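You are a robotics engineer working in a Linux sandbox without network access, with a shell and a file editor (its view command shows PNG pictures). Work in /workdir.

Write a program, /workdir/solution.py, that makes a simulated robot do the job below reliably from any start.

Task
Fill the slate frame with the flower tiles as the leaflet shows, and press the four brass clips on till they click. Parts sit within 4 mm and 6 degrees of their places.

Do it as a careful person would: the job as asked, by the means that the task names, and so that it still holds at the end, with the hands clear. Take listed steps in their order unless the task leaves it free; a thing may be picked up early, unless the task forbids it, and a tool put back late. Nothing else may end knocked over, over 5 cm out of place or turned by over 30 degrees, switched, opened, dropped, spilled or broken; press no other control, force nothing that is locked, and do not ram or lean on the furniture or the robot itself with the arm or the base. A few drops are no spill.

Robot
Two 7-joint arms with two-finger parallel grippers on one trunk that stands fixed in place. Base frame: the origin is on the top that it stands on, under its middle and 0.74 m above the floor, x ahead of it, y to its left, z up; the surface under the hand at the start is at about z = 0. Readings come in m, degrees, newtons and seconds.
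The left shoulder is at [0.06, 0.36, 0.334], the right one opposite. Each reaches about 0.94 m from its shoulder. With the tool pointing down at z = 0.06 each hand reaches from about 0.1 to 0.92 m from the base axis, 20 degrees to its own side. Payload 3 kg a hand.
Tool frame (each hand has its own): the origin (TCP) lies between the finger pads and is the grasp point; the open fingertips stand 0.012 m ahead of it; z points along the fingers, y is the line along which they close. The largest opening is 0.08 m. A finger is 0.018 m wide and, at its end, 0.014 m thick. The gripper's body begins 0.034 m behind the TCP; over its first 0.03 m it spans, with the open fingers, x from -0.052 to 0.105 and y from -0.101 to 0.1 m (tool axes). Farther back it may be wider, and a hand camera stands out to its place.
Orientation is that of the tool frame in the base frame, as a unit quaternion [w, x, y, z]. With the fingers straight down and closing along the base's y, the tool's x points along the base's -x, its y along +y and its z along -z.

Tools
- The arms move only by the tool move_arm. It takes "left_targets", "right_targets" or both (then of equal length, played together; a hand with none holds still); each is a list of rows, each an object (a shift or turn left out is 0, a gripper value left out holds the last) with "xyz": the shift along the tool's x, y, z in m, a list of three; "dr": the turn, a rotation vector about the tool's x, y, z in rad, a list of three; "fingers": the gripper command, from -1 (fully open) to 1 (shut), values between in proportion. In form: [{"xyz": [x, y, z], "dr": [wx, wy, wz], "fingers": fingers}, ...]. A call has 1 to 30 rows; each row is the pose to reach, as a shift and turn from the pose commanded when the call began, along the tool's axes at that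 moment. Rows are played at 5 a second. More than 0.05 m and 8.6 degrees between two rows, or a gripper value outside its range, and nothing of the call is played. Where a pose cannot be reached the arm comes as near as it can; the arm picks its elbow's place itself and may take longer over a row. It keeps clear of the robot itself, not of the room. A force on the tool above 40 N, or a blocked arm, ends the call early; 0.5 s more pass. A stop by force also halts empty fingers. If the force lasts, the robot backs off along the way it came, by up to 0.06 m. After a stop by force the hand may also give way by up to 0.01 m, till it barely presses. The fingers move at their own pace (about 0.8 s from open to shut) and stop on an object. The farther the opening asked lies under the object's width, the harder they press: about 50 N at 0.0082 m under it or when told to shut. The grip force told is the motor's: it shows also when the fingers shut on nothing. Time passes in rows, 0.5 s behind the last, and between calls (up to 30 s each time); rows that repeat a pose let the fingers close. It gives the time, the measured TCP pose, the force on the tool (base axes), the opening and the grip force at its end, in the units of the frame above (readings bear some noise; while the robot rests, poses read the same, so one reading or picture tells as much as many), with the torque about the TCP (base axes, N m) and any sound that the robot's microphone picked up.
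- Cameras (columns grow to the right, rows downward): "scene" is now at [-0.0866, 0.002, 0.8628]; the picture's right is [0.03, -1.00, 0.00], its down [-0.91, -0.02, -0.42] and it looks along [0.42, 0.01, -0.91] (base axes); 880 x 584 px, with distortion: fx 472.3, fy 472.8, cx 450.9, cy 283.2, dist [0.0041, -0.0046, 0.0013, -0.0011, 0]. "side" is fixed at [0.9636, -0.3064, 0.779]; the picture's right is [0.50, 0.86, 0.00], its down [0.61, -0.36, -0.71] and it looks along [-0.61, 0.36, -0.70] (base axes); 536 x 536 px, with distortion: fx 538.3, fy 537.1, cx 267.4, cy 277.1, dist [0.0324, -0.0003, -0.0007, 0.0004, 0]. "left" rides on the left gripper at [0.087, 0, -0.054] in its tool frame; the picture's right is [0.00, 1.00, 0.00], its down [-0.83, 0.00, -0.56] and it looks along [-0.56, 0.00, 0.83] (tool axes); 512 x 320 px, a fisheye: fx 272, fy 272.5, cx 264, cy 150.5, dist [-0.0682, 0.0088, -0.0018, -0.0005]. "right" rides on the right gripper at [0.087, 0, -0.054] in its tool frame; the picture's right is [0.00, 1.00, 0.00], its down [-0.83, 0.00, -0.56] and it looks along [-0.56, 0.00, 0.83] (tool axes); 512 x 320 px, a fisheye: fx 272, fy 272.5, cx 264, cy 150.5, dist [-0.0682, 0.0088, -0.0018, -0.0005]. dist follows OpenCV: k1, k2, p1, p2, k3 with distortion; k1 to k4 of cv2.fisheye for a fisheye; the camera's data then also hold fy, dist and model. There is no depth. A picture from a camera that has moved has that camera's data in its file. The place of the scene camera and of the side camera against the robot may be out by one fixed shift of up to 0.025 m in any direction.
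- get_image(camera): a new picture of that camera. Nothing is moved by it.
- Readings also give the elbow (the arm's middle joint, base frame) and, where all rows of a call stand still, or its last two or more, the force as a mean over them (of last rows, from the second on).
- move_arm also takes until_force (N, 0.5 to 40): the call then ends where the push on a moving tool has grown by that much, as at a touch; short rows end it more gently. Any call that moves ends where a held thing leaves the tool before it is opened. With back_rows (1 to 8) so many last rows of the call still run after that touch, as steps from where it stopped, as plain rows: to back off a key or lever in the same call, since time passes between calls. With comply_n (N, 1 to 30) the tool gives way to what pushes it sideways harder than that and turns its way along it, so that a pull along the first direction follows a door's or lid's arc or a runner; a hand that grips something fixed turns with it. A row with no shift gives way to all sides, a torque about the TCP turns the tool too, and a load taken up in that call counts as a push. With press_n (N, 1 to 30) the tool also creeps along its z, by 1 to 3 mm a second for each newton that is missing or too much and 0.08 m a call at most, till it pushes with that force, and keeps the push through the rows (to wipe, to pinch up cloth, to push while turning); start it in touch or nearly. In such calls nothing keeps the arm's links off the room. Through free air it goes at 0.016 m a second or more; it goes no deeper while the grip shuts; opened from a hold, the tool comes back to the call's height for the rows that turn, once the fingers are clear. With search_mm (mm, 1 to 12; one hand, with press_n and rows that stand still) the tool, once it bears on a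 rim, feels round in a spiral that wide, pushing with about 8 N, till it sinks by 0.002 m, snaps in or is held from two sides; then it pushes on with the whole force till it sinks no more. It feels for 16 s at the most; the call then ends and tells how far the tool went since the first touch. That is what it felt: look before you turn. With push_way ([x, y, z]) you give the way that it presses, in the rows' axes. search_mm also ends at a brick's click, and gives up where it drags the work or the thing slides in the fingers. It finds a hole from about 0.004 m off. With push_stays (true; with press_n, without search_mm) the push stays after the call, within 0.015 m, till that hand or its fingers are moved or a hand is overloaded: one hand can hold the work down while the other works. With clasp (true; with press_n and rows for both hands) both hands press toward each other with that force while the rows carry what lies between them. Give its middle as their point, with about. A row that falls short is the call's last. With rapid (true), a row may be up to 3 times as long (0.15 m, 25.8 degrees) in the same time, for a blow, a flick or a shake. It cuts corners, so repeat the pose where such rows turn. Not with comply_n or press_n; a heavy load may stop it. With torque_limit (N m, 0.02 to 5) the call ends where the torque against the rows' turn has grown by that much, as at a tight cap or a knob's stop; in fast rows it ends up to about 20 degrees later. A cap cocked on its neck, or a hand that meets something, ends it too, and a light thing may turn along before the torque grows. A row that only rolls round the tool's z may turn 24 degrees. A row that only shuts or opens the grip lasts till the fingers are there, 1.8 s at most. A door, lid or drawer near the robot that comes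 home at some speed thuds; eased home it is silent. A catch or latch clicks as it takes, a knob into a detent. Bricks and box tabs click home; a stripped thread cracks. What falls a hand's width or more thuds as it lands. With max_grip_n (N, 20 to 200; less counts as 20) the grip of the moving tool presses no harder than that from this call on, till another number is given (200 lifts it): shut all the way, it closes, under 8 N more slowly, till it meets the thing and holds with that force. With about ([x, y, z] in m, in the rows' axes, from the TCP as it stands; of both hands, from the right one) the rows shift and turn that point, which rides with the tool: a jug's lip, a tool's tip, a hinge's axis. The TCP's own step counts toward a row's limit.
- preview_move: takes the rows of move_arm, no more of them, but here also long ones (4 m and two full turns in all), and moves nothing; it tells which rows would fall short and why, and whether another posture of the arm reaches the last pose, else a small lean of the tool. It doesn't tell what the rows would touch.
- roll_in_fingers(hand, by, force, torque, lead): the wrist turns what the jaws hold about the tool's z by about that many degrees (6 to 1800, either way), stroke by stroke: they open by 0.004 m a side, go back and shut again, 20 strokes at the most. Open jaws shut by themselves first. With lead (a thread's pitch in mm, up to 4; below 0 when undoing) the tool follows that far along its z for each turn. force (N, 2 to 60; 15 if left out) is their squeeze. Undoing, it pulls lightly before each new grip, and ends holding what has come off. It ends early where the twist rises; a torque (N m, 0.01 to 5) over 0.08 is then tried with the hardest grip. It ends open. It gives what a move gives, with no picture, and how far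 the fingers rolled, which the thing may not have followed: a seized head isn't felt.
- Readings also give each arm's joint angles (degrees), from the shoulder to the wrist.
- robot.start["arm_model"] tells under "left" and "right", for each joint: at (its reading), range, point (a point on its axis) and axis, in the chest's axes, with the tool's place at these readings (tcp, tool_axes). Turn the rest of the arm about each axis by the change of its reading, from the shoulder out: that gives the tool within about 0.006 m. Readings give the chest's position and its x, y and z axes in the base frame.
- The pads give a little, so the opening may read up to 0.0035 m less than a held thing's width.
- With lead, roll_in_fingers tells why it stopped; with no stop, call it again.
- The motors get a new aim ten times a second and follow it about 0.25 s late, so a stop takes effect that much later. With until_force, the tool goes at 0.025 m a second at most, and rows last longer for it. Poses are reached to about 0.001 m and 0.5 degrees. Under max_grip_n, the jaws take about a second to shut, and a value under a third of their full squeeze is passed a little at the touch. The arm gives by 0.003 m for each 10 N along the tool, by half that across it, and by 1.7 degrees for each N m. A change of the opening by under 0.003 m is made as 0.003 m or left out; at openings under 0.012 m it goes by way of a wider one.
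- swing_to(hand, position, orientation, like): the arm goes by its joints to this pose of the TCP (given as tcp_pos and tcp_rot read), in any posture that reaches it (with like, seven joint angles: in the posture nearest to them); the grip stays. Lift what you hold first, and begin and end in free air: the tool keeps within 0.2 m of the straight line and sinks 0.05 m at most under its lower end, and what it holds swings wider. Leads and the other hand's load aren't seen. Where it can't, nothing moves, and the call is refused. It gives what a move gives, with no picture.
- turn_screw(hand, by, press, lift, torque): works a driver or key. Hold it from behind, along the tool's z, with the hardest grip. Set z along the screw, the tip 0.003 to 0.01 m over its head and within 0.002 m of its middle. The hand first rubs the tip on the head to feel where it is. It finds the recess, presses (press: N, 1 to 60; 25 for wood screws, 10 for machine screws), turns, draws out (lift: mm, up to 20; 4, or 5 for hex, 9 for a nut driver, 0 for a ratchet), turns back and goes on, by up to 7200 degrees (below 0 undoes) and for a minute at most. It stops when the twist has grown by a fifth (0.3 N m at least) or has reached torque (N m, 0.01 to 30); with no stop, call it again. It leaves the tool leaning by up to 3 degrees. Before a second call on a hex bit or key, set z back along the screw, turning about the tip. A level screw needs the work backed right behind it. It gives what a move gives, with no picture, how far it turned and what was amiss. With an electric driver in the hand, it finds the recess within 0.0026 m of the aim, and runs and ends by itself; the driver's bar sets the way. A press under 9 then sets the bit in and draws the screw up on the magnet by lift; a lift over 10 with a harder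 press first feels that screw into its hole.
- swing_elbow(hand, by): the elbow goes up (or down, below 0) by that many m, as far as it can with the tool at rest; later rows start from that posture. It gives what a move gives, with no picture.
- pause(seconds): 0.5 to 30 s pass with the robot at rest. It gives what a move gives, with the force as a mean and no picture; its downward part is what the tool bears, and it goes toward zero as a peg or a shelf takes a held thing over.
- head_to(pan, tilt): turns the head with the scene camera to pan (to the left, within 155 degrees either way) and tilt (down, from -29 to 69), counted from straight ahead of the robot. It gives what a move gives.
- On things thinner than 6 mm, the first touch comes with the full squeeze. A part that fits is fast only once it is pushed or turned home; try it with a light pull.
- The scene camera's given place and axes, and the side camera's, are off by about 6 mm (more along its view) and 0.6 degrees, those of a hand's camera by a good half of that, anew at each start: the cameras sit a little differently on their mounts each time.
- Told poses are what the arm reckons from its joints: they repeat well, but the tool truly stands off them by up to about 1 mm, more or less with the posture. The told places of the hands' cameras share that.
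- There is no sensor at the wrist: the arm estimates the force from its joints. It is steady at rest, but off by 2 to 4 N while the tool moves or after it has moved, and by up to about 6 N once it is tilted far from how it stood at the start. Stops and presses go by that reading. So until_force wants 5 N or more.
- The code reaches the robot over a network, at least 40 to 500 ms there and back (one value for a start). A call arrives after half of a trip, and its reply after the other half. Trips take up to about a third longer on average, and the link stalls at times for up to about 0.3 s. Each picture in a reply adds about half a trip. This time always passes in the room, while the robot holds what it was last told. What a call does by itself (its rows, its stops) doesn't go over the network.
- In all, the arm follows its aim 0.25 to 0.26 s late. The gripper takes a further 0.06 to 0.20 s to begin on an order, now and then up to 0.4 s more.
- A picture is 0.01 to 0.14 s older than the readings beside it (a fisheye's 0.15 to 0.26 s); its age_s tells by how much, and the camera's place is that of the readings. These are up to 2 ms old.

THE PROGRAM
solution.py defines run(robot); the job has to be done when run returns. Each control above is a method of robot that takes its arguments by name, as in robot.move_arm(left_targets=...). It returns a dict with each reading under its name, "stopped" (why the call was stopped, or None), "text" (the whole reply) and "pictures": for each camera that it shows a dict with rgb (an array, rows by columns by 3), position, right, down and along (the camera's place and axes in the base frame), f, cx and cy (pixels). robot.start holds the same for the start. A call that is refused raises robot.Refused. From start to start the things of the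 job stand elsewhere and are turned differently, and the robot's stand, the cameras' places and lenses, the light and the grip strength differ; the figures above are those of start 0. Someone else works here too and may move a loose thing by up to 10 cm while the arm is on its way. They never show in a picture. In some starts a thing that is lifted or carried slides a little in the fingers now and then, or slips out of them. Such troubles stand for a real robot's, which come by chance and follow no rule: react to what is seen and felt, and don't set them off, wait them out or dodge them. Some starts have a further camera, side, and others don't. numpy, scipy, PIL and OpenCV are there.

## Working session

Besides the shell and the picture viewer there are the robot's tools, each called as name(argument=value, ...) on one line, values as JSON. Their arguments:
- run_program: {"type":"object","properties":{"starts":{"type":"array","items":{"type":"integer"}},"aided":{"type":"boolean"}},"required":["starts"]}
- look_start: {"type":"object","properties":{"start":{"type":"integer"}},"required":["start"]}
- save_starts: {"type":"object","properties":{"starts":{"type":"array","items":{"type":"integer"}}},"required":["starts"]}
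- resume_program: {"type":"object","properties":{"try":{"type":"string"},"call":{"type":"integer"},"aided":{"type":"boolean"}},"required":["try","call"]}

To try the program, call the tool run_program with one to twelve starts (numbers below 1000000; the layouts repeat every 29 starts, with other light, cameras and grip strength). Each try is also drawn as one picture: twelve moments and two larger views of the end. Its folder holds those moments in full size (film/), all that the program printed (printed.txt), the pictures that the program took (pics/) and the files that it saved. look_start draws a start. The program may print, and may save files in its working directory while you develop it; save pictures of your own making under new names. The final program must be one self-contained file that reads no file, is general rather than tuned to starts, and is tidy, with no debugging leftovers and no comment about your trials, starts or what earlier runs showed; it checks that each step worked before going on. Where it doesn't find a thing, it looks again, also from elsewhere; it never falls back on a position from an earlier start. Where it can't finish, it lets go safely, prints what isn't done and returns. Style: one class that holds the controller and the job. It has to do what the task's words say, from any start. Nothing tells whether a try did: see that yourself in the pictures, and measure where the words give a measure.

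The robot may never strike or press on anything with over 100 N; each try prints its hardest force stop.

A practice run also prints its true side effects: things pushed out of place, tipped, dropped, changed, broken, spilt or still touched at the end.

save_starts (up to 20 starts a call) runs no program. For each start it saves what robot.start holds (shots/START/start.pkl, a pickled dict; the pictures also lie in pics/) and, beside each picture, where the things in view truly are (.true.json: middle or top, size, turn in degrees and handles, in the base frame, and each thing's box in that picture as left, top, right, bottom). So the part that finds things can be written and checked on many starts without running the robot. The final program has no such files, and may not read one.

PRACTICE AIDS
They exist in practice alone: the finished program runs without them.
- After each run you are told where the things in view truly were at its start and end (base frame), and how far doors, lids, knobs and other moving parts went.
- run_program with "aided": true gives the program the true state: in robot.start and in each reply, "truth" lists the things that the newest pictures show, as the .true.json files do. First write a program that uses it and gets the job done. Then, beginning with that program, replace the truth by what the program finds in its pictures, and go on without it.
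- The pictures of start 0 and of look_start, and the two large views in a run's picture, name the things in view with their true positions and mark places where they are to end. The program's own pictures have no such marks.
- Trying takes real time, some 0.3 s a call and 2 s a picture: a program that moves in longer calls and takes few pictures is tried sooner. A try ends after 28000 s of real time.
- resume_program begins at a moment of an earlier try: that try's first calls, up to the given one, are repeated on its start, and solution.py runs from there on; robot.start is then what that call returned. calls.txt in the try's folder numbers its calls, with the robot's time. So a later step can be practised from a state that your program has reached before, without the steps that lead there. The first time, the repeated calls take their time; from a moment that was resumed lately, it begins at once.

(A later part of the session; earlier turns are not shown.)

```bash
cd /workdir && grep -n "trouble" fake.py | cut -c1-170 | tail -4; export OMP_NUM_THREADS=1; (timeout 550 python3 -u fake.py 200 215 0.1 > f0.txt 2>&1 & timeout 550 python3 -u fake.py 215 229 0.1 > f1.txt 2>&1; wait); cat f0.txt f1.txt | grep -c OK; cat f0.txt f1.txt | grep -E "no clear|Not done|Error|FAIL|no hand|no free" | cut -c1-220 | head -8
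```

```text
33:        if not s.held and s.rng.random()<.008*s.trouble:
53:            floor=.012+inside*(FLOOR if n in CELLS else RIM)+.008*(inside and s.rng.random()<.1*s.trouble)
82:def trial(seed,trouble):
86:    f.robot=Bot(f,rng,trouble); f.parts={}; said=[]; core.print=lambda a:said.append(a); t=time.process_time()
29
```

```bash
cd /workdir && export OMP_NUM_THREADS=1; (timeout 560 python3 -u fake.py 200 214 2 > f0.txt 2>&1 & timeout 560 python3 -u fake.py 214 229 2 > f1.txt 2>&1; wait); cat f0.txt f1.txt | grep -c "calls"; cat f0.txt f1.txt | grep -c OK; cat f0.txt f1.txt | grep -v OK | cut -c1-260 | head -5; cat f0.txt f1.txt | grep OK | grep -E "no clear|no hand|no free" | cut -c1-200 | head -4
```

```text
29
26
Traceback (most recent call last):
  File "/workdir/fake.py", line 87, in trial
    try: f.run()
         ~~~~~^^
  File "/workdir/core.py", line 1696, in run
207 calls 818 drags 1 51s yellow: it didn't go in; green: it didn't go in; clip 2: it slipped out of the fingers; clip 3: it didn't go in x3; clip 3: it slipped out of the fingers x2; clip 3: no hand 
219 calls 737 drags 0 42s orange: it didn't go in x2; orange: it slipped out of the fingers; yellow: frame moved x2; inspection: frame moved; clip 2: no hand has room to take it x6; clip 4: it didn't 
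223 calls 563 drags 0 30s red: it didn't go in; orange: it didn't go in; yellow: it didn't go in; green: it didn't go in; inspection: frame moved; clip 1: no hand has room to take it x3; clip 2: it sl
```

```bash
cd /workdir; cmp solution.py final_049.py && echo "solution = final_049"; cat f0.txt f1.txt | grep -v OK | grep -v "^ *[~^]*$" | cut -c1-130 | sed -n 1,22p; cat f0.txt f1.txt | grep -E "Error" | cut -c1-150; cat f0.txt f1.txt | grep calls | grep -v OK | sed 's/\(.\{20\}\).*\(.\{130\}\)$/\1...\2/'
```

```text
solution = final_049
Traceback (most recent call last):
  File "/workdir/fake.py", line 87, in trial
    try: f.run()
  File "/workdir/core.py", line 1696, in run
    self.attempt(f"{hand} arm", self.park, hand)
  File "/workdir/core.py", line 1672, in attempt
    step(*arguments)
  File "/workdir/core.py", line 958, in park
    self.travel(hand, self.parking(hand))
  File "/workdir/core.py", line 937, in travel
    if all(self.swing(hand, *leg) for leg in way):
  File "/workdir/core.py", line 937, in <genexpr>
    if all(self.swing(hand, *leg) for leg in way):
  File "/workdir/core.py", line 824, in swing
    return (splits > 0 and self.swing(hand, halfway, middle, splits - 1)
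  File "/workdir/core.py", line 824, in swing
    return (splits > 0 and self.swing(hand, halfway, middle, splits - 1)
  File "/workdir/core.py", line 822, in swing
    if bulge > .13 or not self.swing_leg(hand, target, angles):
  File "/workdir/core.py", line 811, in swing_leg
    self.readings.update(self.robot.swing_to(hand=hand, position=list(target[:3, 3]),
ValueError: need at least one array to concatenate
ValueError: need at least one array to concatenate
ValueError: need at least one array to concatenate
212 calls 934 drags ... fingers; blue: it slipped out of the fingers; clip 4: it slipped out of the fingers; clip 4: frame moved; inspection: frame moved
214 calls 757 drags ...: it didn't go in x3; clip 2: it slipped out of the fingers; clip 2: it didn't go in; clip 2: frame moved; inspection: frame moved
215 calls 415 drags ... it slipped out of the fingers; green: it didn't go in; pink: it slipped out of the fingers; clip 2: it slipped out of the fingers
```

```bash
cd /workdir && ls && tail -n 30 f0.txt f1.txt 2>/dev/null | cut -c1-200 && cmp solution.py final_049.py && cat final.sh build.sh
```

```text
__pycache__
bench.py
build.sh
cal.pkl
cases
core.py
core_016.py
core_025.py
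core_031.py
cr.pkl
dbg.py
dev.py
diag.py
dropper.py
e1.py
e10.py
e11.py
e12.py
e2.py
e3.py
e4.py
e5.py
e6.py
e7.py
e8.py
e9.py
ed.py
ex.py
exp.py
exp2.py
exp3.py
f0.txt
f1.txt
f2.txt
fake.py
final.sh
final_027.py
final_035.py
final_036.py
final_044.py
final_049.py
flecks.pkl
g1.py
g2.py
g3.py
g4.py
g5.py
g6.py
g7.py
g8.py
h1.py
h2.py
h3.py
h4.py
hard.pkl
k1.pkl
k1.py
k10.py
k2.py
k3.py
k4.pkl
k4.py
k5.pkl
k5.py
k6.py
k7.py
k8.py
k9.py
kin.py
lib.py
m036.txt
m044.txt
m049.txt
meas.py
mv.py
oracle.pkl
pc.py
pics
r149.pkl
raw.py
rec.py
replay.py
runs
s1.py
s2.py
s3.py
s4.py
s5.py
s6.py
s7.py
shots
show.py
sm.py
snap.py
solution.py
src
src_026
src_031
src_034
src_035
src_042
src_042b
src_043
src_044
src_049
start0
sv.py
swings.pkl
t1.py
t2.py
t3.py
t4.py
t5.py
t6.py
t7.py
tiles.pkl
tk.py
toppler.py
tr.sh
u1.py
u2.py
u3.py
u4.py
u5.py
u6.py
u7.py
u8.py
u9.py
v
vis.py
w1.py
w2.py
w3.py
w4.py
w5.py
w6.py
w7.py
wrapper.py
x1.py
x2.py
x3.py
x4.py
x5.py
x6.py
x7.py
x8.py
x9.py
y1.py
y2.py
y3.py
y4.py
y5.py
z1.py
z2.py
z3.py
z4.py
z5.py
z6.py
z7.py
z8.py
z9.py
==> f0.txt <==
       ~~~^^^^^^^^^^^^^^^^^^^^^^^^^^^^^^^^^^^^^^^
  File "/workdir/core.py", line 937, in <genexpr>
    if all(self.swing(hand, *leg) for leg in way):
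           ~~~~~~~~~~^^^^^^^^^^^^
  File "/workdir/core.py", line 824, in swing
    return (splits > 0 and self.swing(hand, halfway, middle, splits - 1)
                           ~~~~~~~~~~^^^^^^^^^^^^^^^^^^^^^^^^^^^^^^^^^^^
  File "/workdir/core.py", line 824, in swing
    return (splits > 0 and self.swing(hand, halfway, middle, splits - 1)
                           ~~~~~~~~~~^^^^^^^^^^^^^^^^^^^^^^^^^^^^^^^^^^^
  File "/workdir/core.py", line 822, in swing
    if bulge > .13 or not self.swing_leg(hand, target, angles):
                          ~~~~~~~~~~~~~~^^^^^^^^^^^^^^^^^^^^^^
  File "/workdir/core.py", line 811, in swing_leg
    self.readings.update(self.robot.swing_to(hand=hand, position=list(target[:3, 3]),
                         ~~~~~~~~~~~~~~~~~~~^^^^^^^^^^^^^^^^^^^^^^^^^^^^^^^^^^^^^^^^^
                                             orientation=[w, x, y, z], like=list(np.degrees(angles))))
                                             ^^^^^^^^^^^^^^^^^^^^^^^^^^^^^^^^^^^^^^^^^^^^^^^^^^^^^^^^
  File "/workdir/fake.py", line 34, in swing_to
    n=s.rng.choice([n for n in s.T if n not in s.inframe]+['frame']*2); s.scatter(str(n))
                                                                        ~~~~~~~~~^^^^^^^^
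  File "/workdir/fake.py", line 27, in scatter
    B=part_balls(kind_of(n),c); O=np.vstack([part_balls(kind_of(m),q) for m,q in s.T.items() if m!=n and not(n=='frame' and m in s.inframe)])
                                  ~~~~~~~~~^^^^^^^^^^^^^^^^^^^^^^^^^^^^^^^^^^^^^^^^^^^^^^^^^^^^^^^^^^^^^^^^^^^^^^^^^^^^^^^^^^^^^^^^^^^^^^^^^^
    return _nx.concatenate(arrs, 0, dtype=dtype, casting=casting)
           ~~~~~~~~~~~~~~~^^^^^^^^^^^^^^^^^^^^^^^^^^^^^^^^^^^^^^^
ValueError: need at least one array to concatenate
212 calls 934 drags 4 37s teal: frame moved; purple: frame moved; orange: it slipped out of the fingers; green: it didn't go in; pink: frame moved; pink: it slipped out of the fingers; blue: it slippe
213 calls 740 drags 3 34s red: it didn't go in; red: moved; red: it slipped out of the fingers; green: it slipped out of the fingers; clip 1: it didn't go in; inspection: frame moved; clip 1: moved; c

==> f1.txt <==
                          ~~~~~~~~~~~~~~^^^^^^^^^^^^^^^^^^^^^^
  File "/workdir/core.py", line 811, in swing_leg
    self.readings.update(self.robot.swing_to(hand=hand, position=list(target[:3, 3]),
                         ~~~~~~~~~~~~~~~~~~~^^^^^^^^^^^^^^^^^^^^^^^^^^^^^^^^^^^^^^^^^
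                                             orientation=[w, x, y, z], like=list(np.degrees(angles))))
                                             ^^^^^^^^^^^^^^^^^^^^^^^^^^^^^^^^^^^^^^^^^^^^^^^^^^^^^^^^
  File "/workdir/fake.py", line 34, in swing_to
    n=s.rng.choice([n for n in s.T if n not in s.inframe]+['frame']*2); s.scatter(str(n))
                                                                        ~~~~~~~~~^^^^^^^^
  File "/workdir/fake.py", line 27, in scatter
    B=part_balls(kind_of(n),c); O=np.vstack([part_balls(kind_of(m),q) for m,q in s.T.items() if m!=n and not(n=='frame' and m in s.inframe)])
                                  ~~~~~~~~~^^^^^^^^^^^^^^^^^^^^^^^^^^^^^^^^^^^^^^^^^^^^^^^^^^^^^^^^^^^^^^^^^^^^^^^^^^^^^^^^^^^^^^^^^^^^^^^^^^
    return _nx.concatenate(arrs, 0, dtype=dtype, casting=casting)
           ~~~~~~~~~~~~~~~^^^^^^^^^^^^^^^^^^^^^^^^^^^^^^^^^^^^^^^
ValueError: need at least one array to concatenate
215 calls 415 drags 0 18s teal: it slipped out of the fingers; green: it didn't go in; pink: it slipped out of the fingers; clip 2: it slipped out of the fingers
216 calls 631 drags 1 30s teal: it slipped out of the fingers x2; orange: it didn't go in; orange: it slipped out of the fingers x2; blue: it didn't go in; clip 2: it lies otherwise than was thought; 
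217 calls 507 drags 1 21s orange: it didn't go in; green: it slipped out of the fingers; clip 1: it didn't go in x2; OK
218 calls 648 drags 1 32s purple: moved; green: it slipped out of the fingers x2; green: frame moved; clip 4: it didn't go in x2; clip 4: frame moved; clip 4: it slipped out of the fingers; OK
219 calls 737 drags 0 42s orange: it didn't go in x2; orange: it slipped out of the fingers; yellow: frame moved x2; inspection: frame moved; clip 2: no hand has room to take it x6; clip 4: it didn't 
220 calls 618 drags 0 37s red: it didn't go in; red: it slipped out of the fingers; purple: it slipped out of the fingers; orange: it didn't go in; green: it slipped out of the fingers; clip 2: moved;
221 calls 868 drags 0 45s red: it didn't go in; red: frame moved; orange: frame moved; orange: it slipped out of the fingers; yellow: it didn't go in; green: it didn't go in x2; pink: it slipped out o
222 calls 358 drags 0 18s orange: it slipped out of the fingers; blue: it slipped out of the fingers; OK
223 calls 563 drags 0 30s red: it didn't go in; orange: it didn't go in; yellow: it didn't go in; green: it didn't go in; inspection: frame moved; clip 1: no hand has room to take it x3; clip 2: it sl
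224 calls 544 drags 1 23s teal: it didn't go in; purple: it didn't go in; orange: it slipped out of the fingers; yellow: it didn't go in; pink: it didn't go in; clip 1: it didn't go in; OK
225 calls 856 drags 2 36s teal: it didn't go in; purple: it slipped out of the fingers x2; yellow: it slipped out of the fingers; green: it didn't go in; inspection: frame moved x2; clip 1: it didn't 
226 calls 550 drags 1 24s red: it slipped out of the fingers; yellow: it didn't go in; clip 3: it didn't go in x2; clip 3: it slipped out of the fingers x2; clip 3: frame moved; OK
227 calls 666 drags 4 27s orange: it didn't go in x2; clip 1: moved; clip 2: it didn't go in x2; clip 4: frame moved; frame: frame moved; OK
228 calls 909 drags 3 38s purple: frame moved; purple: it slipped out of the fingers; inspection: frame moved x3; green: it slipped out of the fingers; clip 1: frame moved; clip 1: it didn't go in x2;
#!/bin/sh
cd /workdir && ./build.sh && grep -v 'self.robot.say' core.py | sed 's/, edges=edges, step=step)/)/' > solution.py && python3 -c "import solution" && wc -l solution.py
#!/bin/sh
export LC_ALL=C; cd /workdir && cat src/[a-z]*_*.py > core.py && python3 -c "import core"
```

```bash
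cd /workdir && diff -r src_049 src | cut -c1-160; wc -l solution.py core.py
```

```text
diff -r src_049/d_control.py src/d_control.py
28a29
>         self.history = []
161a163,164
>         for y, rise in product((foot[1], foot[1] / 3), (0., .06)):
>             yield from ((rise, [stop], rise) for stop in lookouts(y))
diff -r src_049/f_job.py src/f_job.py
490a491
>         self.history.append(label)
503c504,505
<         if self.in_doubt and self.fitted and self.goes["inspection"] < GOES_IN_ALL:
---
>         may_inspect = self.goes["inspection"] < GOES_IN_ALL and self.history[-2:] != ["inspection"] * 2
>         if self.in_doubt and self.fitted and may_inspect:
  1692 solution.py
  1701 core.py
  3393 total
```

```bash
cd /workdir && ./final.sh && cp solution.py final_052.py && awk 'length>120' solution.py | wc -l; grep -nE 'say\(|truth|open\(|pickle|import ' solution.py; diff final_049.py solution.py
```

```text
1697 solution.py
0
6:from collections import Counter, defaultdict
7:from contextlib import suppress
8:from itertools import islice, product
9:from types import SimpleNamespace
11:import cv2
12:import numpy as np
13:from numpy.linalg import inv as inverse
14:from scipy.spatial.distance import cdist
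15:from scipy.spatial.transform import Rotation
762a763
>         self.history = []
895a897,898
>         for y, rise in product((foot[1], foot[1] / 3), (0., .06)):
>             yield from ((rise, [stop], rise) for stop in lookouts(y))
1662a1666
>         self.history.append(label)
1675c1679,1680
<         if self.in_doubt and self.fitted and self.goes["inspection"] < GOES_IN_ALL:
---
>         may_inspect = self.goes["inspection"] < GOES_IN_ALL and self.history[-2:] != ["inspection"] * 2
>         if self.in_doubt and self.fitted and may_inspect:
```

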